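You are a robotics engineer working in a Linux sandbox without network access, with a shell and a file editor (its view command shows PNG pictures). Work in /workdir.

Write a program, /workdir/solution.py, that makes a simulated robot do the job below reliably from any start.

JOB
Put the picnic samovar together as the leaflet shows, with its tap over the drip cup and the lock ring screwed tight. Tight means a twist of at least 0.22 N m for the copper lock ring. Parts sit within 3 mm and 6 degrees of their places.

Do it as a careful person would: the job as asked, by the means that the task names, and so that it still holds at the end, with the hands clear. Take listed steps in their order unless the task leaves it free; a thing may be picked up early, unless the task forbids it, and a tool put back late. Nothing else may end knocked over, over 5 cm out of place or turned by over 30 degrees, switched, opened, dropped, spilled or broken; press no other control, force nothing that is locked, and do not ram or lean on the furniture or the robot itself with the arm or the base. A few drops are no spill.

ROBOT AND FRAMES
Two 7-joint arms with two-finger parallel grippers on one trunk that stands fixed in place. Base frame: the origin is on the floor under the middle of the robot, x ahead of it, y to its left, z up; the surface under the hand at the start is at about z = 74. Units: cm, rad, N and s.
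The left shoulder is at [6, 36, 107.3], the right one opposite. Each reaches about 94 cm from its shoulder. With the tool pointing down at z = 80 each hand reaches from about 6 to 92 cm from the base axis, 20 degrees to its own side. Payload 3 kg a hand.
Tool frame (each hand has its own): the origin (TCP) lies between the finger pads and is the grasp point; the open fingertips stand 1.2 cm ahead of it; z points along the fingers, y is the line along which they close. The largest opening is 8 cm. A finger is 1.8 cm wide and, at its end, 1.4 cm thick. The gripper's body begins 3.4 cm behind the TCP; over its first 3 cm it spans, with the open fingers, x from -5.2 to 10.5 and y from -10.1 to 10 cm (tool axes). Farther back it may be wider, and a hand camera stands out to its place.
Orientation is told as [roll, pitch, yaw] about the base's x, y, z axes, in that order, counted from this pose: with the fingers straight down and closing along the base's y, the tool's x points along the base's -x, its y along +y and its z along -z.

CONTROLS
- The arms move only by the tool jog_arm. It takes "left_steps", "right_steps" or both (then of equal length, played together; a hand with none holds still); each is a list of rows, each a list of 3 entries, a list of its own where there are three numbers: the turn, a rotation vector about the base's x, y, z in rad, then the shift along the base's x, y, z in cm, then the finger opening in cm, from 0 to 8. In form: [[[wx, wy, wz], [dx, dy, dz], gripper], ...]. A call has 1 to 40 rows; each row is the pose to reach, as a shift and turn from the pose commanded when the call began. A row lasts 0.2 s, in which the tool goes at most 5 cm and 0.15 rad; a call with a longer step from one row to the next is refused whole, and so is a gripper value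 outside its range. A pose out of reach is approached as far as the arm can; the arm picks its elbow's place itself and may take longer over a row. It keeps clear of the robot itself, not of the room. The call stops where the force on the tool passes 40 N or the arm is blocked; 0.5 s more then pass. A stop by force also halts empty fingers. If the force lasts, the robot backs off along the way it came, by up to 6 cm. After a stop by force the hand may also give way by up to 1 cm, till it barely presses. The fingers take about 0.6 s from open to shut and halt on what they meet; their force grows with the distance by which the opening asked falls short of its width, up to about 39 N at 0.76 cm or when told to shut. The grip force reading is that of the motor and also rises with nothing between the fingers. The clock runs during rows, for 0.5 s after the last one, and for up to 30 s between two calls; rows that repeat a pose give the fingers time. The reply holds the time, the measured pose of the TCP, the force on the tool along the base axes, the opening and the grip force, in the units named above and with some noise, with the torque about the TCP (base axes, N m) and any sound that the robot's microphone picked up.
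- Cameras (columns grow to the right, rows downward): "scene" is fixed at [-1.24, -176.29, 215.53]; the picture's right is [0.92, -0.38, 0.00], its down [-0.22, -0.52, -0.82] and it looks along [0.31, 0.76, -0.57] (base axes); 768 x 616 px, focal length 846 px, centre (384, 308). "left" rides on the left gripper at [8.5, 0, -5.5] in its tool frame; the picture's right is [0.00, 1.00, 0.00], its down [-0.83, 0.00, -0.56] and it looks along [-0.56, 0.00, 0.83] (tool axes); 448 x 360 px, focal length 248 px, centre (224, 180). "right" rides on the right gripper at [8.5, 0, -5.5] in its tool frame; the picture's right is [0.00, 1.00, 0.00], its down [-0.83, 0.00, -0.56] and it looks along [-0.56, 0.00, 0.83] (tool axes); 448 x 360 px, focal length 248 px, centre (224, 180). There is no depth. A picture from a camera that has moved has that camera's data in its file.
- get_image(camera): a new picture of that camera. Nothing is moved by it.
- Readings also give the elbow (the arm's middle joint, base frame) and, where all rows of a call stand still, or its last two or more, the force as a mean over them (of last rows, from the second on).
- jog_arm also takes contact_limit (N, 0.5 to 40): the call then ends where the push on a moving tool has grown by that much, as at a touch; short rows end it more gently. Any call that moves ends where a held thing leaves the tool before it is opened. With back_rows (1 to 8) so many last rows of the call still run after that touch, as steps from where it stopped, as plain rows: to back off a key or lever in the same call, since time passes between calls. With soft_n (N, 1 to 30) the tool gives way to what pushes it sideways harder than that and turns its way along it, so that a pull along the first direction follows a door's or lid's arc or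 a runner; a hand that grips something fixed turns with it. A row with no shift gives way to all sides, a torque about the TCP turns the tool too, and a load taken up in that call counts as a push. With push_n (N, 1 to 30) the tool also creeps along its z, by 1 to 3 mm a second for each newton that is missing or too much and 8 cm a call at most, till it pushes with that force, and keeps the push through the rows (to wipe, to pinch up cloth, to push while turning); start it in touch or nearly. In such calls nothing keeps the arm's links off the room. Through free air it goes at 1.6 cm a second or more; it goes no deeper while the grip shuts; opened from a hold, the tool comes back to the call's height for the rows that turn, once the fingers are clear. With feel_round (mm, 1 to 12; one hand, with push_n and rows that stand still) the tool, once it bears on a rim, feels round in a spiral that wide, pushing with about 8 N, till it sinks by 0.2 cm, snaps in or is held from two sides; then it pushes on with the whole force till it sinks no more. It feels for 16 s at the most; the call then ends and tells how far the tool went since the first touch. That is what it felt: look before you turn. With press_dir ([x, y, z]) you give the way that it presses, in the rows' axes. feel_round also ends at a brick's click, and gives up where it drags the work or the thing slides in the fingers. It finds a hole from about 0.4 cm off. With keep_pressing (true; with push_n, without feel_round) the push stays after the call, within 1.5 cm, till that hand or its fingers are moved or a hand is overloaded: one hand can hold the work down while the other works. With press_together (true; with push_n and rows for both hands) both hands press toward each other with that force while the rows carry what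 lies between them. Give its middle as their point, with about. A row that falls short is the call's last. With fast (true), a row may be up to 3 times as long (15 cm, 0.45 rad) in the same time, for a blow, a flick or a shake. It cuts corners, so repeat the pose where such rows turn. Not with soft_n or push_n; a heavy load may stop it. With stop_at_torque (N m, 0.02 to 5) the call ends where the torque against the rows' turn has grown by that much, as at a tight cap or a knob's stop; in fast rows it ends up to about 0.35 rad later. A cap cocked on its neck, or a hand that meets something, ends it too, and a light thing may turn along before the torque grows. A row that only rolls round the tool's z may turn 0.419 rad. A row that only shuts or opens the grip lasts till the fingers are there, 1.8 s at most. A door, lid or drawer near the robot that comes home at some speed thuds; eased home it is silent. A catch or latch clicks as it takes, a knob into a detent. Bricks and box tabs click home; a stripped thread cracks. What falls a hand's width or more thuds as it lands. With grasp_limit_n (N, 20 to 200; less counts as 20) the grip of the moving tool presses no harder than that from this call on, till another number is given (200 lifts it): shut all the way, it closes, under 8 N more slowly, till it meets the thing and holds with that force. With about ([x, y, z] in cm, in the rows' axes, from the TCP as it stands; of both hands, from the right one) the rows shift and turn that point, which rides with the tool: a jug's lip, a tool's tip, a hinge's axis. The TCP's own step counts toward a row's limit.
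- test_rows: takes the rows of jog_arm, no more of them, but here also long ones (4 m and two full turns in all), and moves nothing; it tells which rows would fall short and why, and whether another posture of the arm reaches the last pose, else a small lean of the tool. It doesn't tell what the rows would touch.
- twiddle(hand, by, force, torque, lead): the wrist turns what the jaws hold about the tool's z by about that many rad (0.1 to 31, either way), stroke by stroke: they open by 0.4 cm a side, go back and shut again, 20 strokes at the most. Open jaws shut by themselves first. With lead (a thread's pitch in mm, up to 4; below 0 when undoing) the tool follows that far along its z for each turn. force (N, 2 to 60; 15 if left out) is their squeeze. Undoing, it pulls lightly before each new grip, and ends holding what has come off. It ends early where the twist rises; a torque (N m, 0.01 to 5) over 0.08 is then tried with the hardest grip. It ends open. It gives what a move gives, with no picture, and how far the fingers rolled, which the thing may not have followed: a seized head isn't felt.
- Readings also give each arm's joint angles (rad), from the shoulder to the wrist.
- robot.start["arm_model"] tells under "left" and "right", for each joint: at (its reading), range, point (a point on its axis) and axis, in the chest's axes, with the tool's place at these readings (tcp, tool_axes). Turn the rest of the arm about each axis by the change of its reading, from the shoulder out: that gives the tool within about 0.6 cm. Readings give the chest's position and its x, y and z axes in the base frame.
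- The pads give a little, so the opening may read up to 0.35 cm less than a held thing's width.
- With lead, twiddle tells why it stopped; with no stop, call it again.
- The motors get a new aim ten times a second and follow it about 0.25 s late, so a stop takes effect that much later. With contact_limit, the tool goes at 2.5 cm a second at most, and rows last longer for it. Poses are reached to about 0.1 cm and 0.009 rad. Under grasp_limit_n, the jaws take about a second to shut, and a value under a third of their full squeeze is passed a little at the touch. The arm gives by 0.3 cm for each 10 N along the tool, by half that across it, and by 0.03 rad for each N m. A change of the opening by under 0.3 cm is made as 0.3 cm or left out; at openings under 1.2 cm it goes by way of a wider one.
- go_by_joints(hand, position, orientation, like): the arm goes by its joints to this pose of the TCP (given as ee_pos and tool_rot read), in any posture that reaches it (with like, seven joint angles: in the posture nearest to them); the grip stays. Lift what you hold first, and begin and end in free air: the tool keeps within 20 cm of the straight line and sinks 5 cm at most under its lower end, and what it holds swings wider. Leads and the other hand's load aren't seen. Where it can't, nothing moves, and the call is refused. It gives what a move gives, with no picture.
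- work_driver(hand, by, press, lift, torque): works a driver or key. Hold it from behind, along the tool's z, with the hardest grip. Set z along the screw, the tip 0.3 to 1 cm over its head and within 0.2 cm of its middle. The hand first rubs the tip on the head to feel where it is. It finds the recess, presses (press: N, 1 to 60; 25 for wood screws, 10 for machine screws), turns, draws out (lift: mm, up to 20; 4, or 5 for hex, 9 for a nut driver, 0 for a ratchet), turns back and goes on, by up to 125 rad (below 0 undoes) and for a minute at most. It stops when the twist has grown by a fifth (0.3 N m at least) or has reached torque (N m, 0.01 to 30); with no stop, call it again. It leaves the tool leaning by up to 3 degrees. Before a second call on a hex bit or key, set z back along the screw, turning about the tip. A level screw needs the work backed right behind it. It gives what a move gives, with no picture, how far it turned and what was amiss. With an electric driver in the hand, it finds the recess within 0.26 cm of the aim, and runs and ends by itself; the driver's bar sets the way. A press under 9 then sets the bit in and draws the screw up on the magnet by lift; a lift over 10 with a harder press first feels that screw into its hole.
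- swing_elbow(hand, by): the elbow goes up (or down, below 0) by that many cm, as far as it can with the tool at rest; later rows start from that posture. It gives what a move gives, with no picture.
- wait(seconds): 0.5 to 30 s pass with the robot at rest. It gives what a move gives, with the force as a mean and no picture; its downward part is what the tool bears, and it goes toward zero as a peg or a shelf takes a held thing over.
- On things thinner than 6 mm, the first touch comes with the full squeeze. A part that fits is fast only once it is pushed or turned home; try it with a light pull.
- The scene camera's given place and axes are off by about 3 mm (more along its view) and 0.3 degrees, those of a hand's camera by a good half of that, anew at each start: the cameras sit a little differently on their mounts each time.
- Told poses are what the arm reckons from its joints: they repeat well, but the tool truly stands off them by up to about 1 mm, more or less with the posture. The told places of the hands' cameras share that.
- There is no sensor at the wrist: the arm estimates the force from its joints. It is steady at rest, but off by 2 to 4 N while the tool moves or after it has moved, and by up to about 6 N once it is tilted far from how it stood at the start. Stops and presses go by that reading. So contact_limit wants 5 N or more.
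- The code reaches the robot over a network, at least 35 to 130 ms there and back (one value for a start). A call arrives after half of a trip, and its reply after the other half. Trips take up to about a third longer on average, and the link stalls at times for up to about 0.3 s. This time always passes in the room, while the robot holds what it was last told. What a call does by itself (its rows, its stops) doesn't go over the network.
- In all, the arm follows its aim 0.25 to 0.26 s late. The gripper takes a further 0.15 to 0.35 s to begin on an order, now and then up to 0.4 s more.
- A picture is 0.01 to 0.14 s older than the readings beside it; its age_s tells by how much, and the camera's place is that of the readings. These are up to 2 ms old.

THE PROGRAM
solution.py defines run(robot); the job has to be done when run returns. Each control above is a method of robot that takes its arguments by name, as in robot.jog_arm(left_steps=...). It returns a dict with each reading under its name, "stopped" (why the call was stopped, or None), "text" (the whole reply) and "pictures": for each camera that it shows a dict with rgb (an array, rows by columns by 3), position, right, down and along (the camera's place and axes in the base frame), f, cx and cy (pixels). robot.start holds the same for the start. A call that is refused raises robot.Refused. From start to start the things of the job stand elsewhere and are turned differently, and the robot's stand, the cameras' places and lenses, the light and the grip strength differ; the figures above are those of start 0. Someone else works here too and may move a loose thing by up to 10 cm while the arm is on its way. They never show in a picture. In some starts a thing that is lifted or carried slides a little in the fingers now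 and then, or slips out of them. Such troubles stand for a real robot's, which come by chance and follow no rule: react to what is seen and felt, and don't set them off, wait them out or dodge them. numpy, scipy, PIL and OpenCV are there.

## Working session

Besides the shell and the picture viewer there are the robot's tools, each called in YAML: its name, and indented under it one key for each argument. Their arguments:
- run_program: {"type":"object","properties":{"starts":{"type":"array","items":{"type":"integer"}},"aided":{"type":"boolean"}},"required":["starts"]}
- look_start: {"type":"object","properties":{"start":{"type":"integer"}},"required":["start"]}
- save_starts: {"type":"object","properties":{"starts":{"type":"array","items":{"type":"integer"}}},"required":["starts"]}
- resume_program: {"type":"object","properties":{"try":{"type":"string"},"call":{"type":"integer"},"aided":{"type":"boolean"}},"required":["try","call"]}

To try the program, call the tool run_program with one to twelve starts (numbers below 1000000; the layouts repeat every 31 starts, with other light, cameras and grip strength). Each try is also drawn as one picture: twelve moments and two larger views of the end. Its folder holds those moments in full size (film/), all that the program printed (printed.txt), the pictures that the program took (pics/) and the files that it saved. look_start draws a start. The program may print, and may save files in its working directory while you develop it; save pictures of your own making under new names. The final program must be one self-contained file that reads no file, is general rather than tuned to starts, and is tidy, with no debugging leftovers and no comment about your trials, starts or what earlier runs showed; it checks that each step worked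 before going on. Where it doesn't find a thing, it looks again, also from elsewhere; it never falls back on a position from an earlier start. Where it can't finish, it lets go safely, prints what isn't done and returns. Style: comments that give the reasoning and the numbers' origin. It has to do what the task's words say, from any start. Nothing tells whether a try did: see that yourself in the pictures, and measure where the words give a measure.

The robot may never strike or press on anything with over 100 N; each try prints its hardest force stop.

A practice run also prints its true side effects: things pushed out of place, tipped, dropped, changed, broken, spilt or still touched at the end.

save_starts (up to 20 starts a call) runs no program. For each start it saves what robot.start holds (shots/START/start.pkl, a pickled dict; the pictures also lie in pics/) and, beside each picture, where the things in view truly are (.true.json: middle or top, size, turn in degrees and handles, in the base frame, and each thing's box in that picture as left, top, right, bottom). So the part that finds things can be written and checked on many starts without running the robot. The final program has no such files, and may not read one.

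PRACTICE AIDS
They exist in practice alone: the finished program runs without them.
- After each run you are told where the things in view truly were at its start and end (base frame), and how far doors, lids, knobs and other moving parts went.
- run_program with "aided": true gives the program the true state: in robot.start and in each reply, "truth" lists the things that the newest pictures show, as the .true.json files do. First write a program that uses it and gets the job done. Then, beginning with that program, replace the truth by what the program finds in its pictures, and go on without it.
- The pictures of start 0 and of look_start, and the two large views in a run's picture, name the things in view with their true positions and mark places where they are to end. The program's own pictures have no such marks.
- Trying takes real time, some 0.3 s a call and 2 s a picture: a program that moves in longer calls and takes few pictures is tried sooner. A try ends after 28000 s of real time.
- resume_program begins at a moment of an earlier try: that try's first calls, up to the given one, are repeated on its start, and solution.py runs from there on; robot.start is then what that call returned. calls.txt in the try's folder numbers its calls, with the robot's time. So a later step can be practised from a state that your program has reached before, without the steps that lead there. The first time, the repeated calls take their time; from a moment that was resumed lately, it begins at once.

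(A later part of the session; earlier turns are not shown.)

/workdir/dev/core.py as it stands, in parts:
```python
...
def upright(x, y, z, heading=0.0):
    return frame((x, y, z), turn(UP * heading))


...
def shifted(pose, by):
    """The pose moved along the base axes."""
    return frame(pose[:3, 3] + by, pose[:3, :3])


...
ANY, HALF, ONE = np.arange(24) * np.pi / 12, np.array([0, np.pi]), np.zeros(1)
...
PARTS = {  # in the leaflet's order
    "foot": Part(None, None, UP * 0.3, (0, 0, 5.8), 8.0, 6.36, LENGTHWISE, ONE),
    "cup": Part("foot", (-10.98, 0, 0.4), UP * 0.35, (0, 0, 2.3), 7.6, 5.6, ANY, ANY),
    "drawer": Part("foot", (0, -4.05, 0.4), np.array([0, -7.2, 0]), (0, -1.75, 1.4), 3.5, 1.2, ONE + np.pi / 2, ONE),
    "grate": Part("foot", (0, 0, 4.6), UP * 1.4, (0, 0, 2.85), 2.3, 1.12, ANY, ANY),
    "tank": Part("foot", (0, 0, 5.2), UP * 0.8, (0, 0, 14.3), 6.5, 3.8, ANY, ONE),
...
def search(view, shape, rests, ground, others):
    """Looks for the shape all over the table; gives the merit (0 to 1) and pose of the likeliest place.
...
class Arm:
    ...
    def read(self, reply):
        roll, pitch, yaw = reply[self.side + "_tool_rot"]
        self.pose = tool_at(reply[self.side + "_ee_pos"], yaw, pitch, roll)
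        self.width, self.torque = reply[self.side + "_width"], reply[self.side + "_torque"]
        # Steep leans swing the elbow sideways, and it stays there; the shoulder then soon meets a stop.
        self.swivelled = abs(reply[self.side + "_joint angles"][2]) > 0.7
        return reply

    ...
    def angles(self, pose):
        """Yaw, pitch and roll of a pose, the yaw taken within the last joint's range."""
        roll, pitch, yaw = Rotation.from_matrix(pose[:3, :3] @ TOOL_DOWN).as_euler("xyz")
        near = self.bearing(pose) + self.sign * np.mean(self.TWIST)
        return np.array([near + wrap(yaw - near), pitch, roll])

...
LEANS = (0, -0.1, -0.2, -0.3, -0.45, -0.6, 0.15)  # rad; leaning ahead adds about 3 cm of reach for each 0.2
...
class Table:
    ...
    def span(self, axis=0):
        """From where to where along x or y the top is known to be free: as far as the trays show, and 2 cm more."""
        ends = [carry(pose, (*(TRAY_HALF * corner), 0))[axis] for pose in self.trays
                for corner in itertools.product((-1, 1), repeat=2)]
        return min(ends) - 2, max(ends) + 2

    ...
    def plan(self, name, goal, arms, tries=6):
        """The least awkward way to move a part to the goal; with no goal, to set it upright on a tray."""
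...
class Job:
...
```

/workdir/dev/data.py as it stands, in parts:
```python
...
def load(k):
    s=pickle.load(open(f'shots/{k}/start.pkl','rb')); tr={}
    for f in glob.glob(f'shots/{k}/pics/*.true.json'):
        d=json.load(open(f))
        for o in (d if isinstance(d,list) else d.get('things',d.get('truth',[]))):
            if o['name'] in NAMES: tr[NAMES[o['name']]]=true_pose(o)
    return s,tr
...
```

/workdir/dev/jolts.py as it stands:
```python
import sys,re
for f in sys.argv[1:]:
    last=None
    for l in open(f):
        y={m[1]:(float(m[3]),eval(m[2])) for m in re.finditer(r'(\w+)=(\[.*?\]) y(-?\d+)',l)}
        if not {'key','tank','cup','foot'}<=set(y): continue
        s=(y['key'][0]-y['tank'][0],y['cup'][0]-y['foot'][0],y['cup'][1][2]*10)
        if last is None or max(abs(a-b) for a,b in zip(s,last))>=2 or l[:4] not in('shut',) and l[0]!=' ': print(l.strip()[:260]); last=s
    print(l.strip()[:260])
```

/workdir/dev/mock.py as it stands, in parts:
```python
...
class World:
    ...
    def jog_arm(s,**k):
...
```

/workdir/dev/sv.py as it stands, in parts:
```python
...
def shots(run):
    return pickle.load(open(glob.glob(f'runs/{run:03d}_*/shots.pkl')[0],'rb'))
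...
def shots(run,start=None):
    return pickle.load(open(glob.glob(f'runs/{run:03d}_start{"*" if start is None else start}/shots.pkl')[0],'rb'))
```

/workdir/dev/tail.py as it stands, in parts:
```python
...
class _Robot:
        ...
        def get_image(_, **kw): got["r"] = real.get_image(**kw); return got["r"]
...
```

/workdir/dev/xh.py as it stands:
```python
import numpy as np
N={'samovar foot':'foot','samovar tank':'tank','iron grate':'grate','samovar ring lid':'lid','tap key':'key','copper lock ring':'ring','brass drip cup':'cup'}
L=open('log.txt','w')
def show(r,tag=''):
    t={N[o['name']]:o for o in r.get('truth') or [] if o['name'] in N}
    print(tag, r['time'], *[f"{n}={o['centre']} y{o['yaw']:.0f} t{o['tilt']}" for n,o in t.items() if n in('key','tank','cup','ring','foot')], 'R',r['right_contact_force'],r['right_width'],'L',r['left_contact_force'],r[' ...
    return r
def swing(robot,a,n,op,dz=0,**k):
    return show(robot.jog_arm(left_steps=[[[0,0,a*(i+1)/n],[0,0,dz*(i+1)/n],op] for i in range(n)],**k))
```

```bash
cd /workdir; cut -c1-400 runs/043_start65/log.txt
```

```text
 489.1 foot=[70.9, 3.1, 77.0] y-101 t0 tank=[72.4, 2.8, 87.1] y-100 t0 key=[66.9, 3.8, 84.4] y-100 t0 cup=[64.5, 4.3, 75.7] y-84 t0 ring=[75.3, 2.3, 93.3] y-101 t0 R [0.5, 0.3, -0.3] 5.66 L [-1.5, -0.4, 1.3] 0.18  
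cage 490.8 foot=[70.9, 3.1, 77.0] y-101 t0 tank=[72.4, 2.8, 87.1] y-100 t0 key=[66.9, 3.8, 84.4] y-100 t0 cup=[64.5, 4.3, 75.7] y-84 t0 ring=[75.3, 2.3, 93.3] y-101 t0 R [0.9, -0.8, -0.5] 6.08 L [-1.6, -0.4, 1.4] 0.19  
 494.6 foot=[70.9, 3.1, 77.0] y-101 t0 tank=[72.4, 2.8, 87.1] y-100 t0 key=[66.9, 3.8, 84.4] y-100 t0 cup=[64.5, 4.3, 75.7] y-84 t0 ring=[75.3, 2.3, 93.3] y-101 t0 R [0.9, -0.6, 0.2] 6.08 L [0.1, 2.1, 1.7] 0.09  
tw 543.0 foot=[70.9, 3.1, 77.0] y-101 t0 tank=[72.3, 2.7, 87.1] y-98 t0 key=[66.8, 3.5, 84.4] y-98 t0 cup=[64.5, 4.3, 75.7] y-84 t0 ring=[75.2, 2.3, 93.6] y55 t0 R [0.7, 0.3, -1.2] 6.08 L [-1.5, 1.9, 2.1] 0.08  
    ['fingers rolled: -9.006', 'strokes: 5'] [75.18, 2.31, 94.38] [0.014, 0.002, -1.653] 7.07
tw 581.7 foot=[70.9, 3.1, 77.0] y-101 t0 tank=[72.4, 2.9, 87.1] y-101 t0 key=[66.9, 4.0, 84.4] y-101 t0 cup=[64.5, 4.3, 75.7] y-84 t0 ring=[75.2, 2.4, 93.3] y-101 t0 R [0.7, -0.1, -0.4] 6.08 L [-1.4, -0.2, 0.3] 0.33  
    ['fingers rolled: 9.006', 'strokes: 5'] [75.18, 2.32, 94.18] [0.019, -0.005, -1.234] 7.07
tw 631.0 foot=[70.9, 3.1, 77.0] y-101 t0 tank=[72.3, 2.9, 87.1] y-100 t0 key=[66.8, 3.9, 84.4] y-100 t0 cup=[64.5, 4.3, 75.7] y-84 t0 ring=[75.2, 2.4, 93.6] y54 t0 R [0.4, -1.3, -0.4] 6.08 L [-0.9, -0.6, 2.1] 0.05  
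    ['fingers rolled: -9.006', 'strokes: 5'] [75.18, 2.46, 94.54] [0.03, 0.003, -1.654] 7.07
tw 670.9 foot=[70.9, 3.1, 77.0] y-101 t0 tank=[72.3, 2.9, 87.1] y-100 t0 key=[66.8, 3.9, 84.4] y-100 t0 cup=[64.5, 4.3, 75.7] y-84 t0 ring=[75.1, 2.4, 93.3] y-102 t0 R [0.5, -1.3, -0.5] 6.08 L [-2.7, -0.9, 2.2] 0.12  
    ['fingers rolled: 9.006', 'strokes: 5'] [75.07, 2.3, 94.38] [0.038, -0.009, -1.237] 7.07
tw 720.5 foot=[70.9, 3.1, 77.0] y-101 t0 tank=[72.3, 2.8, 87.1] y-98 t0 key=[66.7, 3.6, 84.4] y-98 t0 cup=[64.5, 4.3, 75.7] y-84 t0 ring=[75.1, 2.4, 93.6] y52 t0 R [0.4, -0.8, -0.1] 6.08 L [0.1, 0.1, 0.3] 0.11  
    ['fingers rolled: -9.006', 'strokes: 5'] [75.03, 2.47, 94.9] [0.049, 0.014, -1.653] 7.04
tw 759.1 foot=[70.9, 3.1, 77.0] y-101 t0 tank=[72.2, 2.9, 87.1] y-100 t0 key=[66.7, 3.8, 84.4] y-100 t0 cup=[64.5, 4.3, 75.7] y-84 t0 ring=[75.1, 2.4, 93.3] y-106 t0 R [0.0, -1.7, -1.2] 6.08 L [-1.4, -0.4, 0.5] 0.06  
    ['fingers rolled: 9.006', 'strokes: 5'] [75.01, 2.39, 94.77] [0.047, -0.005, -1.232] 7.01
tw 808.2 foot=[70.9, 3.1, 77.0] y-101 t0 tank=[72.3, 2.8, 87.1] y-99 t0 key=[66.8, 3.6, 84.4] y-102 t1 cup=[64.5, 4.3, 75.7] y-84 t0 ring=[75.2, 2.3, 93.6] y39 t0 R [1.0, 0.0, -1.1] 6.08 L [-1.0, 0.7, 1.5] 0.01  
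    ['fingers rolled: -9.006', 'strokes: 5'] [74.83, 2.31, 95.2] [0.058, 0.017, -1.651] 6.98
tw 817.4 foot=[70.9, 3.1, 77.0] y-101 t0 tank=[72.4, 2.8, 87.1] y-99 t0 key=[66.8, 3.7, 84.4] y-105 t0 cup=[64.5, 4.3, 75.7] y-84 t0 ring=[75.2, 2.3, 93.6] y40 t0 R [1.1, 0.0, -1.4] 6.08 L [-1.7, 2.2, 1.3] 0.06  the jaws are shut, a
    ['fingers rolled: 0.0', 'strokes: 0', 'stopped: the jaws are shut, and hold nothing'] [74.76, 2.31, 95.28] [0.061, 0.016, -1.651] 4.61
tw 819.5 foot=[70.9, 3.1, 77.0] y-101 t0 tank=[72.4, 2.8, 87.1] y-99 t0 key=[66.8, 3.7, 84.4] y-105 t0 cup=[64.5, 4.3, 75.7] y-84 t0 ring=[75.2, 2.3, 93.6] y40 t0 R [1.1, 0.0, -1.5] 6.08 L [-1.5, 2.0, 1.4] 0.03  the jaws are shut, a
    ['fingers rolled: 0.0', 'strokes: 0', 'stopped: the jaws are shut, and hold nothing'] [74.76, 2.31, 95.28] [0.061, 0.016, -1.651] 4.61
tw 821.6 foot=[70.9, 3.1, 77.0] y-101 t0 tank=[72.4, 2.8, 87.1] y-99 t0 key=[66.8, 3.7, 84.4] y-105 t0 cup=[64.5, 4.3, 75.7] y-84 t0 ring=[75.2, 2.3, 93.6] y40 t0 R [1.0, -0.2, -1.3] 6.08 L [-0.6, 1.7, 0.9] 0.08  the jaws are shut, a
    ['fingers rolled: 0.0', 'strokes: 0', 'stopped: the jaws are shut, and hold nothing'] [74.76, 2.31, 95.28] [0.061, 0.016, -1.651] 4.61
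```

```bash
cd /workdir && grep -n "MISHAP\|PLAN\|STUDIED\|ASIDE\|SITE" runs/037_start68/log.txt | cut -c1-200 | head -20; cat dev/sv.py; sed -n 1,200p dev/mock.py; ls -la runs/037*/shots.pkl
```

```text
64:[ 11    14] SITE [75.44 -2.06 74.  ] h9.0 t0.0
66:[ 11    14] PLAN foot cost 1.6 right grasp [ 1.32 -0.1  -0.  ] w6.36 put [ 1.2 -0.1  0. ] goal [75.44 -2.06 74.  ] h9.0 t0.0
73:[ 16    52] MISHAP in shift the foot is not where it was
112:[ 29    70] SITE [75.16 -2.67 74.  ] h9.6 t0.0
114:[ 29    70] PLAN foot none
115:[ 29    70] MISHAP in aside neither hand can take the foot where it lies
116:[ 29    70] MISHAP in shift neither hand can take the foot where it lies
153:[ 44   109] SITE [75.17 -2.7  74.  ] h9.5 t0.0
155:[ 44   109] PLAN foot none
156:[ 44   109] MISHAP in aside neither hand can take the foot where it lies
157:[ 44   109] MISHAP in shift neither hand can take the foot where it lies
194:[ 59   146] SITE [75.16 -2.67 74.  ] h9.4 t0.0
196:[ 59   146] PLAN foot none
197:[ 59   146] MISHAP in aside neither hand can take the foot where it lies
198:[ 59   146] MISHAP in shift neither hand can take the foot where it lies
286:[107   229] STUDIED key [69.07 15.19 74.6 ] h2.5 t0.0 30s TRUE (array([68.9, 15.1, 74.6]), 0, 107)
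287:[107   229] SITE [75.16 -2.67 74.  ] h9.5 t0.0
289:[107   229] PLAN foot none
290:[107   229] MISHAP in aside neither hand can take the foot where it lies
291:[107   229] MISHAP in shift neither hand can take the foot where it lies
from data import *
import glob
def shots(run):
    return pickle.load(open(glob.glob(f'runs/{run:03d}_*/shots.pkl')[0],'rb'))
def vw(s):
    v=View(s['picture'],s['tool'],s['width'],s['mount']); v.raw=s['picture']['rgb']; return v
def show(run,idx,out='dev/a.png',size=(620,480),names=None,truth=False,crop=False):
    S=shots(run); ims=[]
    for i in idx:
        s=S[i]; v=vw(s); P=dict(s['poses'])
        if s['held']: P[s['held']]=s['tool']@s['grip']
        for n,p,_ in s['fits']:
            if n in SHAPES: P[n]=p
        if truth: P.update({n:t[0] for n,t in s['truth'].items()})
        th=[(SHAPES[n],p) for n,p in P.items() if names is None or n in names]
        im=overlay(v,th,size=size,crop=crop,others=[(SHAPES[n],p) for n,p in P.items() if names is not None and n not in names]) if th else cv2.resize(v.raw,None,fx=size[0]/448,fy=size[0]/448)[::-1,::-1].copy()
        cv2.putText(im,f'{i} c{s["call"]}',(4,16),0,0.5,(255,255,0),1); ims.append(im)
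    return ims

def shots(run,start=None):
    return pickle.load(open(glob.glob(f'runs/{run:03d}_start{"*" if start is None else start}/shots.pkl')[0],'rb'))
"""Kinematic stand-in with true-pose vision: finds coding errors and planning dead ends."""
from data import *
import core, traceback
NAME={id(s):n for n,s in SHAPES.items()}
class World:
    class Refused(Exception): pass
    def __init__(s,k,drops,seed=0):
        st,tr=load(k); s2,tr2=load(k+31); tr={**tr2,**tr}; s.start=st; s.true=tr; s.rng=np.random.default_rng(seed)
        s.tool={h:tool_of(st,h) for h in('left','right')}; s.w={h:8.0 for h in s.tool}; s.hold={}; s.drops=dict(drops); s.n=0; s.went=0; s.wound=False; s.rolled=0; s.pic=st['pictures']['left']
    def reply(s,**k):
        r=dict(stopped=None,text='',**k) if 'text' not in k and 'stopped' not in k else {**dict(stopped=None,text=''),**k}
        for h,T in s.tool.items():
            r[h+'_ee_pos']=T[:3,3]; r[h+'_tool_rot']=Rotation.from_matrix(T[:3,:3]@TOOL_DOWN).as_euler('xyz'); r[h+'_width']=s.w[h]; r[h+'_joint angles']=[0]*7; r[h+'_torque']=[0,0,0.1+0.5*(s.wound and h in s.hold)]
        return r
    def test_rows(s,**k): return dict(text='every row is in reach')
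    def get_image(s,camera): return dict(pictures={camera:s.pic})
    def twiddle(s,hand,**k):
        s.true['ring']=at_height(s.true['ring'],s.true['tank'][2,3]+13.3); s.tool[hand]=at_height(s.tool[hand],s.true['ring'][2,3]+1.35); return s.reply(text='rose to the torque')
    def jog_arm(s,**k):
        s.n+=1; h='left' if 'left_steps' in k else 'right'; T0=s.tool[h]; prev=np.zeros(6)
        for w,d,g in k[h+'_steps']:
            if np.linalg.norm(np.subtract(d,prev[3:]))>5 or np.linalg.norm(turn_vector(turn(w)@turn(prev[:3]).T))>0.15: raise s.Refused('long step')
            step=np.linalg.norm(np.subtract(d,prev[3:])); dr=np.linalg.norm(turn_vector(turn(w)@turn(prev[:3]).T)); prev=np.r_[w,d]
            s.tool[h]=frame(T0[:3,3]+d,turn(w)@T0[:3,:3])
            if 'grasp_limit_n' in k and g==0: s.hold[h]=None; s.w[h]=5.5
            elif h in s.hold and s.hold[h] is None:
                s.rolled+=dr; s.true['ring']=at_height(s.true['ring'],s.true['tank'][2,3]+13.9-0.6*min(s.rolled/18.85,1)); s.wound=s.rolled>18.85
                if g>6: del s.hold[h]; s.w[h]=g
                if s.wound and 'stop_at_torque' in k: return s.reply(stopped='torque')
            elif h in s.hold:
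                n,G=s.hold[h]; new=s.tool[h]@G
                if n=='foot':
                    for o in s.job.table.seated:
                        if o!='foot': s.true[o]=new@inverse(s.true['foot'])@s.true[o]
                s.true[n]=new; s.went+=step
                if g>s.w[h]+0.2:
                    del s.hold[h]; s.w[h]=g; s.settle(n)
                elif n in s.drops and s.went>10:
                    tilt=s.drops.pop(n); del s.hold[h]; s.w[h]=0; s.fall(n,tilt); return s.reply(stopped='the held thing left the tool')
            elif g<s.w[h]-1e-6 and (g==0 or abs(g-5.3)<1e-6):
                if g==0:
                    n,p=s.lastplan; s.hold[h]=(n,inverse(s.tool[h])@s.true[n]); s.w[h]=p.width; s.went=0
                else: s.w[h]=5.6
            elif not (abs(g-5.3)<1e-6): s.w[h]=g
        return s.reply()
    def settle(s,n):
        T=s.job.table; p=s.true[n]
        if n!='foot' and PARTS[n].on in T.seated and np.linalg.norm(T.seat(n)[:3,3]-p[:3,3])<1: s.true[n]=upright(*T.seat(n)[:3,3],heading_of(p)); return
        if tilt_of(p)<0.6: s.true[n]=T.grounded(n,upright(*p[:3,3],heading_of(p)))
        else: s.true[n]=rest(T,n,p)
        print('   set down',n,'tilt',round(tilt_of(p),2),'->',round(tilt_of(s.true[n]),2))
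    def fall(s,n,tilt):
        T=s.job.table
        for _ in range(500):
            p=shifted(frame(s.true[n][:3,3],turn(UP*s.rng.uniform(0,7))@turn([tilt,0,0])@turn(UP*s.rng.uniform(0,7))),np.r_[s.rng.normal(size=2)*6,0])
            p=rest(T,n,p); pts=skin_of([(SHAPES[n],p)],0.5)
            if clearance(pts,[t for t in T.things(n) if t[0] is not TRAY])>0.3 and len(set(T.on_tray(pts,-0.2))|set(T.on_tray(pts,0.8)))==1 and 58<pts[:,0].min() and pts[:,0].max()<90: break
        s.true[n]=p; print('   DROP',n,p[:3,3],'tilt',round(tilt_of(p),2))
def rest(T,n,p):
    "rolls downhill to a stable pose on a plane"
    pts=SHAPES[n].skin(0.4)[0]; c=pts.mean(0); R=p[:3,:3]; rng=np.random.default_rng(1)
    def h(R): return -((pts-c)@R[2]).min()
    for st in np.repeat([0.3 if n=='key' else 0.05,0.05,0.02,0.005],300):
        Q=turn(np.r_[rng.normal(size=2)*st,0])@R
        if h(Q)<h(R): R=Q
    q=frame(carry(p,c)-R@c,R)
    if tilt_of(q)<0.05: q=upright(*q[:3,3],heading_of(q))
    return T.grounded(n,q)
def play(k,drops={},seed=0,verbose=True):
    W=World(k,drops,seed)
    class V:
        def __init__(s,*a): pass
    core.View=V; core.mount_error=lambda v:np.zeros(3)
    def name_of(shape): return 'key' if shape is KEY_IN_STAND else NAME.get(id(shape),'foot')
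    def fit(views,shape,expected,spread,others=(),about=None):
        if shape is TRAY: return Sighting(expected,0.6,1,500)
        t=W.true[name_of(shape)]
        return Sighting(t,0.7,1,200) if apart(shape,t,expected)<1.5 else Sighting(expected,0.2,1,200)
    cnt=[0]
    def search(view,shape,rests,level,others):
        if shape is TRAY: cnt[0]+=1; return 0.6,W.true['trayL' if cnt[0]%2 else 'trayR']
        t=W.true[name_of(shape)]; return (0.7,t) if tilt_of(t)<0.1 else (0.1,t)
    core.fit=fit; core.search=search; core.righted=lambda view,shape,seen,*a:seen
    core.stray_places=lambda views,shape,level,others:[carry(W.true[name_of(shape)],shape.middle)]*bool(views)
    core.tumbled=lambda views,shape,place,level,others:[W.true[name_of(shape)]]
    g=core.Job.__dict__.get('_grasp',core.Job.grasp); core.Job._grasp=g
    def grasp(self,name,plan,*a):
        W.lastplan=(name,plan)
        if self.table.toppled(name): print('   grasp toppled',name,plan.arm.side,f'cost {plan.cost:.0f} w {plan.width}',plan.arm.angles(self.table.poses[name]@plan.grasp),'->',plan.arm.angles(plan.goal@plan.grasp),f'end tilt {tilt_of(plan.goal):.2f}')
        return g(self,name,plan,*a)
    core.Job.grasp=grasp
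    wo=core.Table.__dict__.get('_wo',core.Table.way_out); core.Table._wo=wo
    def way_out(self,arm):
        r=wo(self,arm)
        if r.any(): print('   slide',arm.held,r)
        return r
    core.Table.way_out=way_out
    W.job=core.Job(W); t0=time.time()
    try: W.job.run(); res='done'
    except Mishap as e: res=f'NOT DONE {e}'
    except Exception: res=traceback.format_exc()[-330:]
    print(k,drops,res,W.n,'calls',round(time.time()-t0),'s',flush=True)
if __name__=='__main__':
    for k in eval(sys.argv[1]): play(k,eval(sys.argv[2]) if len(sys.argv)>2 else {},k)
-rw-r--r-- 1 agent agent 35182206 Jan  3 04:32 runs/037_start67/shots.pkl
-rw-r--r-- 1 agent agent 18080595 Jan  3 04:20 runs/037_start68/shots.pkl
-rw-r--r-- 1 agent agent 37136348 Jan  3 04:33 runs/037_start69/shots.pkl
-rw-r--r-- 1 agent agent 37624514 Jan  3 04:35 runs/037_start70/shots.pkl
-rw-r--r-- 1 agent agent 37136384 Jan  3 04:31 runs/037_start71/shots.pkl
```

```bash
cd /workdir && cat > dev/t.py <<'EOF'
import re,glob
for f in sorted(glob.glob('runs/*/log.txt')):
    L=open(f).read().split('\n')
    for i,l in enumerate(L):
        m=re.search(r'MISHAP in \w+ the (\w+) is not where it was',l)
        if m and 'MISHAP' not in L[i-1]:
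            for j in range(i-1,max(i-4,0),-1):
                e=re.search(r'fit '+m[1]+r' .* n\d+ (\[.*?\]) h.*ERR (\[.*?\]) h(\S+)',L[j])
                if e: print(f[5:-8],l[:11],m[1],e[1],'moved',[round(-float(x),1) for x in e[2][1:-1].split()],e[3]); break
EOF
python3 dev/t.py
```

```text
015_start1 [ 62   117] drawer [ 64.77 -40.05  74.31] moved [3.5, -4.6, 0.3] 1.6
015_start2 [ 16    49] foot [75.35  1.27 74.1 ] moved [-4.0, 1.8, -0.1] -0.5
016_start8 [134   225] key [63.92 30.92 74.33] moved [-0.5, -0.0, 0.3] -178.4
016_start8 [153   254] key [63.74 30.93 73.75] moved [-0.3, -0.0, 0.8] -178.8
016_start8 [172   282] key [63.9  30.8  74.32] moved [-0.5, 0.1, 0.3] -178.8
016_start8 [191   313] key [63.92 30.79 74.31] moved [-0.5, 0.1, 0.3] -178.1
016_start8 [210   343] key [63.91 30.9  74.35] moved [-0.5, -0.0, 0.2] -178.7
019_start12 [272   575] tank [75.12 -0.11 79.06] moved [0.3, 0.2, 0.1] 21.2
019_start5 [ 18    50] cup [63.43 26.4  74.62] moved [5.4, -0.8, -0.0] 0.0
024_start4 [ 39    85] cup [62.84 27.55 74.56] moved [2.7, -1.6, 0.0] 0.0
024_start6 [188   325] foot [75.34 -2.55 74.02] moved [-0.1, -0.5, -0.0] -6.0
028_start14 [ 38    86] cup [64.04 17.23 74.64] moved [2.6, -1.3, -0.0] -0.0
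028_start19 [ 16    48] foot [80.93 -5.19 74.04] moved [-0.5, -5.9, -0.0] 1.5
037_start62 [133   191] drawer [ 64.85 -28.79  74.66] moved [0.5, -6.3, -0.1] -0.5
037_start66 [ 18    53] foot [73.84 -4.19 73.92] moved [1.8, -5.0, 0.1] 3.0
037_start68 [ 16    52] foot [ 82.11 -11.27  73.95] moved [5.7, 3.1, 0.1] 0.4
037_start72 [ 58   116] drawer [ 69.56 -26.37  74.43] moved [5.3, -3.9, 0.2] -2.2
037_start73 [254   478] key [65.28  2.45 81.9 ] moved [5.8, 6.0, -8.0] -81.4
```

```bash
cd /workdir && cat > dev/t.py <<'EOF'
import sys; sys.path.insert(0,'dev')
from sv import *
from mock import World
import core
s=shots(37,68)[-1]; job=Job(World(6,{})); T=job.table
T.poses=s['poses']; T.trays=s['trays']; T.stands=s['stands']; T.seated=s['seated']
print(T.poses['foot'][:3,3],T.span())
f0=T.poses['foot']; site=upright(75.16,-2.67,74,0.165)
core.PARTS['foot']=PARTS['foot']._replace(closing=ANY); core.LEANS=LEANS+(-0.75,)
for dx,dy in ((0,0),(0,7),(2,0),(2,7),(4,0),(4,7),(6,0)):
    T.poses['foot']=shifted(f0,(dx,dy,0)); p=T.plan('foot',site,job.arms)
    print(T.poses['foot'][:3,3],p.cost,p.arm and (p.arm.side,p.arm.angles(T.poses['foot']@p.grasp)))
for k in range(20):
    st,tr=load(k); print(k,tr['foot'][:2,3],end='; ')
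import json,glob
for k in range(20):
    for o in json.load(open(glob.glob(f'shots/{k}/pics/*scene*.true.json')[0])):
        if 'leaflet' in o['name']: print(k,o['centre'],o['size'],end='; ')
EOF
python3 dev/t.py
```

```text
[90.17 -7.17 74.  ] (np.float64(60.011622626999), np.float64(97.02936944993833))
[90.17 -7.17 74.  ] 12.459849218206596 ('right', array([ 0.29, -0.75, -0.  ]))
[90.17 -0.17 74.  ] inf None
[92.17 -7.17 74.  ] inf None
[92.17 -0.17 74.  ] inf None
[94.17 -7.17 74.  ] inf None
[94.17 -0.17 74.  ] inf None
[96.17 -7.17 74.  ] inf None
0 [76.27 -0.22]; 1 [84.45 -7.46]; 2 [76.48  0.13]; 3 [83.88  0.91]; 4 [73.88 -4.37]; 5 [75.25 -2.31]; 6 [ 81.32 -11.05]; 7 [85.07  8.69]; 8 [72.77  4.64]; 9 [78.42  0.15]; 10 [79.92  3.79]; 11 [73.39 -6.87]; 12 [83.57 -7.84]; 13 [ 78.76 -12.71]; 14 [ 79.19 -10.37]; 15 [82.74 -9.92]; 16 [84.37 -4.24]; 17 [73.08 -6.55]; 18 [79.32 -5.65]; 19 [80.76 -5.46]; Traceback (most recent call last):
  File "/workdir/dev/t.py", line 18, in <module>
    if 'leaflet' in o['name']: print(k,o['centre'],o['size'],end='; ')
                    ~^^^^^^^^
TypeError: string indices must be integers, not 'str'
```

```bash
cd /workdir && cat > dev/t.py <<'EOF'
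import re,glob,collections,numpy as np
D=collections.defaultdict(list)
for f in sorted(glob.glob('runs/0[23]*/log.txt')):
    best={}
    for l in open(f):
        m=re.search(r'fit (\w+) (\[.*?\]) s0.15 sup ([\d.]+) sh ([\d.]+).*ERR \[(.*?)\]',l)
        if m:
            e=np.abs([float(x) for x in m[5].split()]).max()
            best[m[1],m[2]]=max(best.get((m[1],m[2]),(0,0)),(float(m[3]),e))
    for (n,_),(s,e) in best.items(): D[n,bool(e>0.5)].append(s)
for k in sorted(D): v=sorted(D[k]); print(k,len(v),v[:7] if not k[1] else v[-7:],np.median(v))
EOF
python3 dev/t.py; grep -h "watch" runs/037_start{62,63,64,67,73}/log.txt | awk 'NF>10' | tail -12 | cut -c1-220; grep -A8 REVIEW runs/037_start73/log.txt | cut -c1-200
```

```text
('cover', False) 31 [0.68, 0.71, 0.71, 0.73, 0.73, 0.74, 0.74] 0.78
('crown', False) 35 [0.67, 0.68, 0.68, 0.7, 0.71, 0.71, 0.71] 0.76
('cup', False) 47 [0.85, 0.87, 0.89, 0.89, 0.89, 0.9, 0.9] 0.92
('drawer', False) 46 [0.54, 0.56, 0.58, 0.58, 0.59, 0.6, 0.63] 0.73
('grate', False) 46 [0.35, 0.37, 0.37, 0.38, 0.4, 0.4, 0.42] 0.51
('key', False) 124 [0.18, 0.18, 0.18, 0.2, 0.21, 0.21, 0.22] 0.64
('key', True) 10 [0.28, 0.29, 0.3, 0.31, 0.32, 0.33, 0.33] 0.295
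('lid', False) 34 [0.76, 0.79, 0.8, 0.81, 0.81, 0.82, 0.83] 0.85
('pot', False) 31 [0.55, 0.57, 0.58, 0.59, 0.6, 0.6, 0.6] 0.63
('ring', False) 81 [0.57, 0.62, 0.63, 0.63, 0.63, 0.64, 0.65] 0.75
('tank', False) 107 [0.51, 0.54, 0.54, 0.55, 0.55, 0.55, 0.56] 0.63
[536   874]     watch foot:0.61/0.7 cup:0.62/1.0 tank:0.55/0.6 key:0.63/0.8 lid:0.66/0.6 ring:0.42/0.6 crown:0.61/0.7 pot:0.46/0.8 cover:0.66/0.8
[354   639]     watch foot:0.55/0.7 cup:0.63/1.0 drawer:0.49/0.4 tank:0.55/0.6 key:0.73/0.8 lid:0.72/0.6 ring:0.33/0.6 crown:0.50/0.8 pot:0.42/0.8 cover:0.59/0.8
[654  1054]     watch foot:0.57/0.7 cup:0.61/1.0 drawer:0.50/0.3 tank:0.52/0.6 key:0.58/0.8 lid:0.59/0.6 ring:0.38/0.5 crown:0.54/0.7 pot:0.40/0.8 cover:0.59/0.8
[294   551]     watch foot:0.59/0.7 cup:0.63/1.0 tank:0.53/0.6 key:0.65/0.8 lid:0.67/0.6 ring:0.48/0.6 crown:0.60/0.8 pot:0.48/0.8 cover:0.59/0.8
[500   884]     watch foot:0.59/0.7 cup:0.61/1.0 tank:0.58/0.6 key:0.26/0.8 lid:0.72/0.6 ring:0.55/0.5 crown:0.60/0.7 pot:0.46/0.8 cover:0.56/0.8
[495   874] REVIEW
[496   878]   jog_ r 13  [46.08, -40.0, 105.0] [0.0, -0.005, -0.003] F [-0.9, -1.1, 0.3] w 3.49 0.1  
[497   880]   jog_ r 2  [45.89, -39.98, 105.03] [-0.004, 0.002, -0.003] F [0.4, -1.0, -0.1] w 3.49 0.2  
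[498   882]   jog_ l 10  [49.17, 3.94, 101.99] [0.003, -0.497, -0.127] F [0.3, 0.6, -1.5] w 7.99 0.1  
[499   884]   jog_ l 2  [49.15, 4.05, 102.03] [-0.004, -0.501, -0.133] F [0.1, 0.9, -2.1] w 7.99 0.1  
[500   884]   look 111 left
[500   884]     fit stack [111] s0.3 sup 0.52 sh 1.00 n2766 [73.89  0.83 73.94] h-7.6 t0.0 d[-0.05  0.07 -0.06] 
[500   884]     watch foot:0.59/0.7 cup:0.61/1.0 tank:0.58/0.6 key:0.26/0.8 lid:0.72/0.6 ring:0.55/0.5 crown:0.60/0.7 pot:0.46/0.8 cover:0.56/0.8
[500   884] END 2093 s real
```

```bash
cd /workdir && cat dev/xh.py > solution.py; cat >> solution.py <<'EOF'
def run(robot):
    r=show(robot.start); p0=np.array(r['left_ee_pos'])
    robot.get_image(camera='scene')
    show(robot.jog_arm(right_steps=[[[0,0,0],[0,0,0],6.1]]*3),'cage')
    r=show(robot.jog_arm(left_steps=[[[0,0,0],[0,0,0],0]]*3,grasp_limit_n=20),'shut')
    for rep in range(60):
        for s in (1,-1):
            n=14
            rows=[[[0,0,s*4.1*(i+1)/n],[0,0,s*0.13*(i+1)/n],0] for i in range(n)]
            r=show(robot.jog_arm(left_steps=rows+rows[-1:],fast=True,stop_at_torque=0.5))
            if r['stopped']: print(r['stopped'],r['left_tool_rot'],rep,s); return
    print(r['left_ee_pos'],r['left_tool_rot'])
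EOF
```

```text
(no output)
```

resume_program:
  try: "037_start65"
  call: 285
  aided: true

```text
start 65: the program ran to its end; ended at 938 s after 123 calls; force stops 0; side effects: picnic samovar ring is still touched; picture: runs/044_start65/film.png
truly, at the start (base frame, cm): samovar foot middle [79.9, 2.2, 77.0], turned -108.0 degrees; ash drawer middle [64.5, -28.9, 75.6], turned -91.0 degrees; samovar tank middle [76.3, 31.7, 82.5], turned -88.0 degrees; iron grate middle [72.8, 19.0, 76.0], turned -88.0 degrees; samovar ring lid middle [82.9, -39.7, 75.9], turned -91.0 degrees; tap key middle [63.8, 18.7, 77.2], turned -88.0 degrees; brass drip cup middle [63.0, 25.6, 75.9], turned -88.0 degrees; samovar crown middle [72.9, -41.6, 76.1], turned -91.0 degrees; blue china cover middle [64.4, -41.0, 76.1], turned -91.0 degrees; blue china pot middle [77.5, -27.4, 77.5], turned -91.0 degrees; copper lock ring middle [62.3, 34.1, 75.2], turned -88.0 degrees; samovar tank tray middle [73.4, 27.6, 74.9], turned -88.0 degrees; china teapot tray middle [74.5, -33.6, 74.7], turned -91.0 degrees
truly, at the end (base frame, cm): samovar foot middle [71.0, 3.1, 77.0], turned -101.0 degrees; samovar tank middle [72.4, 2.9, 87.1], turned -101.0 degrees; samovar ring lid middle [75.4, 2.3, 91.2], turned -42.0 degrees; tap key middle [67.0, 4.0, 84.4], turned -118.0 degrees; brass drip cup middle [64.5, 4.3, 75.7], turned -83.0 degrees; samovar crown middle [72.9, -41.6, 76.1], turned -91.0 degrees; blue china cover middle [64.4, -41.0, 76.1], turned -91.0 degrees; blue china pot middle [77.5, -27.4, 77.5], turned -91.0 degrees; copper lock ring middle [75.3, 2.3, 93.3], turned -110.0 degrees; china teapot tray middle [74.5, -33.6, 74.7], turned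 -91.0 degrees; samovar tank tray middle [73.4, 27.6, 74.9], turned -88.0 degrees; samovar leaflet middle [106.9, -11.1, 87.3], turned -89.0 degrees
[75.28, 2.28, 94.1] [0.002, -0.002, 3.053]
```

```bash
cd /workdir; python3 dev/jolts.py runs/044_start65/log.txt; head -8 runs/044_start65/log.txt | cut -c1-300
```

```text
489.1 foot=[70.9, 3.1, 77.0] y-101 t0 tank=[72.4, 2.8, 87.1] y-100 t0 key=[66.9, 3.8, 84.4] y-100 t0 cup=[64.5, 4.3, 75.7] y-84 t0 ring=[75.3, 2.3, 93.3] y-101 t0 R [0.5, 0.3, -0.3] 5.66 L [-1.5, -0.4, 1.3] 0.18
cage 490.8 foot=[70.9, 3.1, 77.0] y-101 t0 tank=[72.4, 2.8, 87.1] y-100 t0 key=[66.9, 3.8, 84.4] y-100 t0 cup=[64.5, 4.3, 75.7] y-84 t0 ring=[75.3, 2.3, 93.3] y-101 t0 R [0.9, -0.8, -0.5] 6.08 L [-1.6, -0.4, 1.4] 0.19
794.7 foot=[71.0, 3.1, 77.0] y-101 t0 tank=[72.4, 2.9, 87.1] y-101 t0 key=[66.9, 4.0, 84.4] y-118 t0 cup=[64.5, 4.3, 75.7] y-83 t0 ring=[75.3, 2.4, 93.3] y-110 t0 R [-0.6, -0.4, 0.3] 6.08 L [1.0, 0.9, 2.2] 0.11
937.9 foot=[71.0, 3.1, 77.0] y-101 t0 tank=[72.4, 2.9, 87.1] y-101 t0 key=[67.0, 4.0, 84.4] y-118 t0 cup=[64.5, 4.3, 75.7] y-83 t0 ring=[75.3, 2.3, 93.3] y-110 t0 R [0.0, -0.3, -1.4] 6.08 L [-0.1, -2.2, 2.6] 0.07
 489.1 foot=[70.9, 3.1, 77.0] y-101 t0 tank=[72.4, 2.8, 87.1] y-100 t0 key=[66.9, 3.8, 84.4] y-100 t0 cup=[64.5, 4.3, 75.7] y-84 t0 ring=[75.3, 2.3, 93.3] y-101 t0 R [0.5, 0.3, -0.3] 5.66 L [-1.5, -0.4, 1.3] 0.18  
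cage 490.8 foot=[70.9, 3.1, 77.0] y-101 t0 tank=[72.4, 2.8, 87.1] y-100 t0 key=[66.9, 3.8, 84.4] y-100 t0 cup=[64.5, 4.3, 75.7] y-84 t0 ring=[75.3, 2.3, 93.3] y-101 t0 R [0.9, -0.8, -0.5] 6.08 L [-1.6, -0.4, 1.4] 0.19  
shut 492.4 foot=[70.9, 3.1, 77.0] y-101 t0 tank=[72.4, 2.8, 87.1] y-100 t0 key=[66.9, 3.8, 84.4] y-100 t0 cup=[64.5, 4.3, 75.7] y-84 t0 ring=[75.2, 2.3, 93.3] y-101 t0 R [0.9, -0.9, -0.4] 6.08 L [-1.3, -1.0, 0.9] 0.11  
 496.2 foot=[70.9, 3.1, 77.0] y-101 t0 tank=[72.4, 2.8, 87.1] y-99 t0 key=[66.8, 3.7, 84.4] y-99 t0 cup=[64.5, 4.3, 75.7] y-84 t0 ring=[75.2, 2.3, 93.4] y134 t0 R [0.0, -0.3, 0.0] 6.08 L [-1.0, 0.0, 2.1] 0.14  
 499.8 foot=[70.9, 3.1, 77.0] y-101 t0 tank=[72.4, 2.9, 87.1] y-101 t0 key=[66.9, 4.0, 84.4] y-101 t0 cup=[64.5, 4.3, 75.7] y-84 t0 ring=[75.2, 2.3, 93.3] y-101 t0 R [-0.8, -0.9, -0.4] 6.08 L [-0.9, -1.2, 1.5] 0.14  
 503.4 foot=[70.9, 3.1, 77.0] y-101 t0 tank=[72.4, 2.9, 87.1] y-101 t0 key=[66.9, 3.9, 84.4] y-101 t0 cup=[64.5, 4.3, 75.7] y-84 t0 ring=[75.2, 2.3, 93.4] y134 t0 R [0.4, -0.4, -0.8] 6.08 L [0.0, -1.6, 2.5] 0.19  
 506.9 foot=[70.9, 3.1, 77.0] y-101 t0 tank=[72.4, 2.9, 87.1] y-101 t0 key=[66.9, 4.0, 84.4] y-102 t0 cup=[64.5, 4.3, 75.7] y-84 t0 ring=[75.3, 2.3, 93.3] y-101 t0 R [0.0, 0.8, -1.0] 6.08 L [-2.3, 1.9, 2.1] 0.12  
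 510.5 foot=[70.9, 3.1, 77.0] y-101 t0 tank=[72.4, 2.9, 87.1] y-101 t0 key=[66.9, 3.9, 84.4] y-101 t0 cup=[64.5, 4.3, 75.7] y-84 t0 ring=[75.3, 2.3, 93.4] y133 t0 R [0.1, 0.5, -0.8] 6.08 L [0.6, -0.2, 2.1] 0.11  
```

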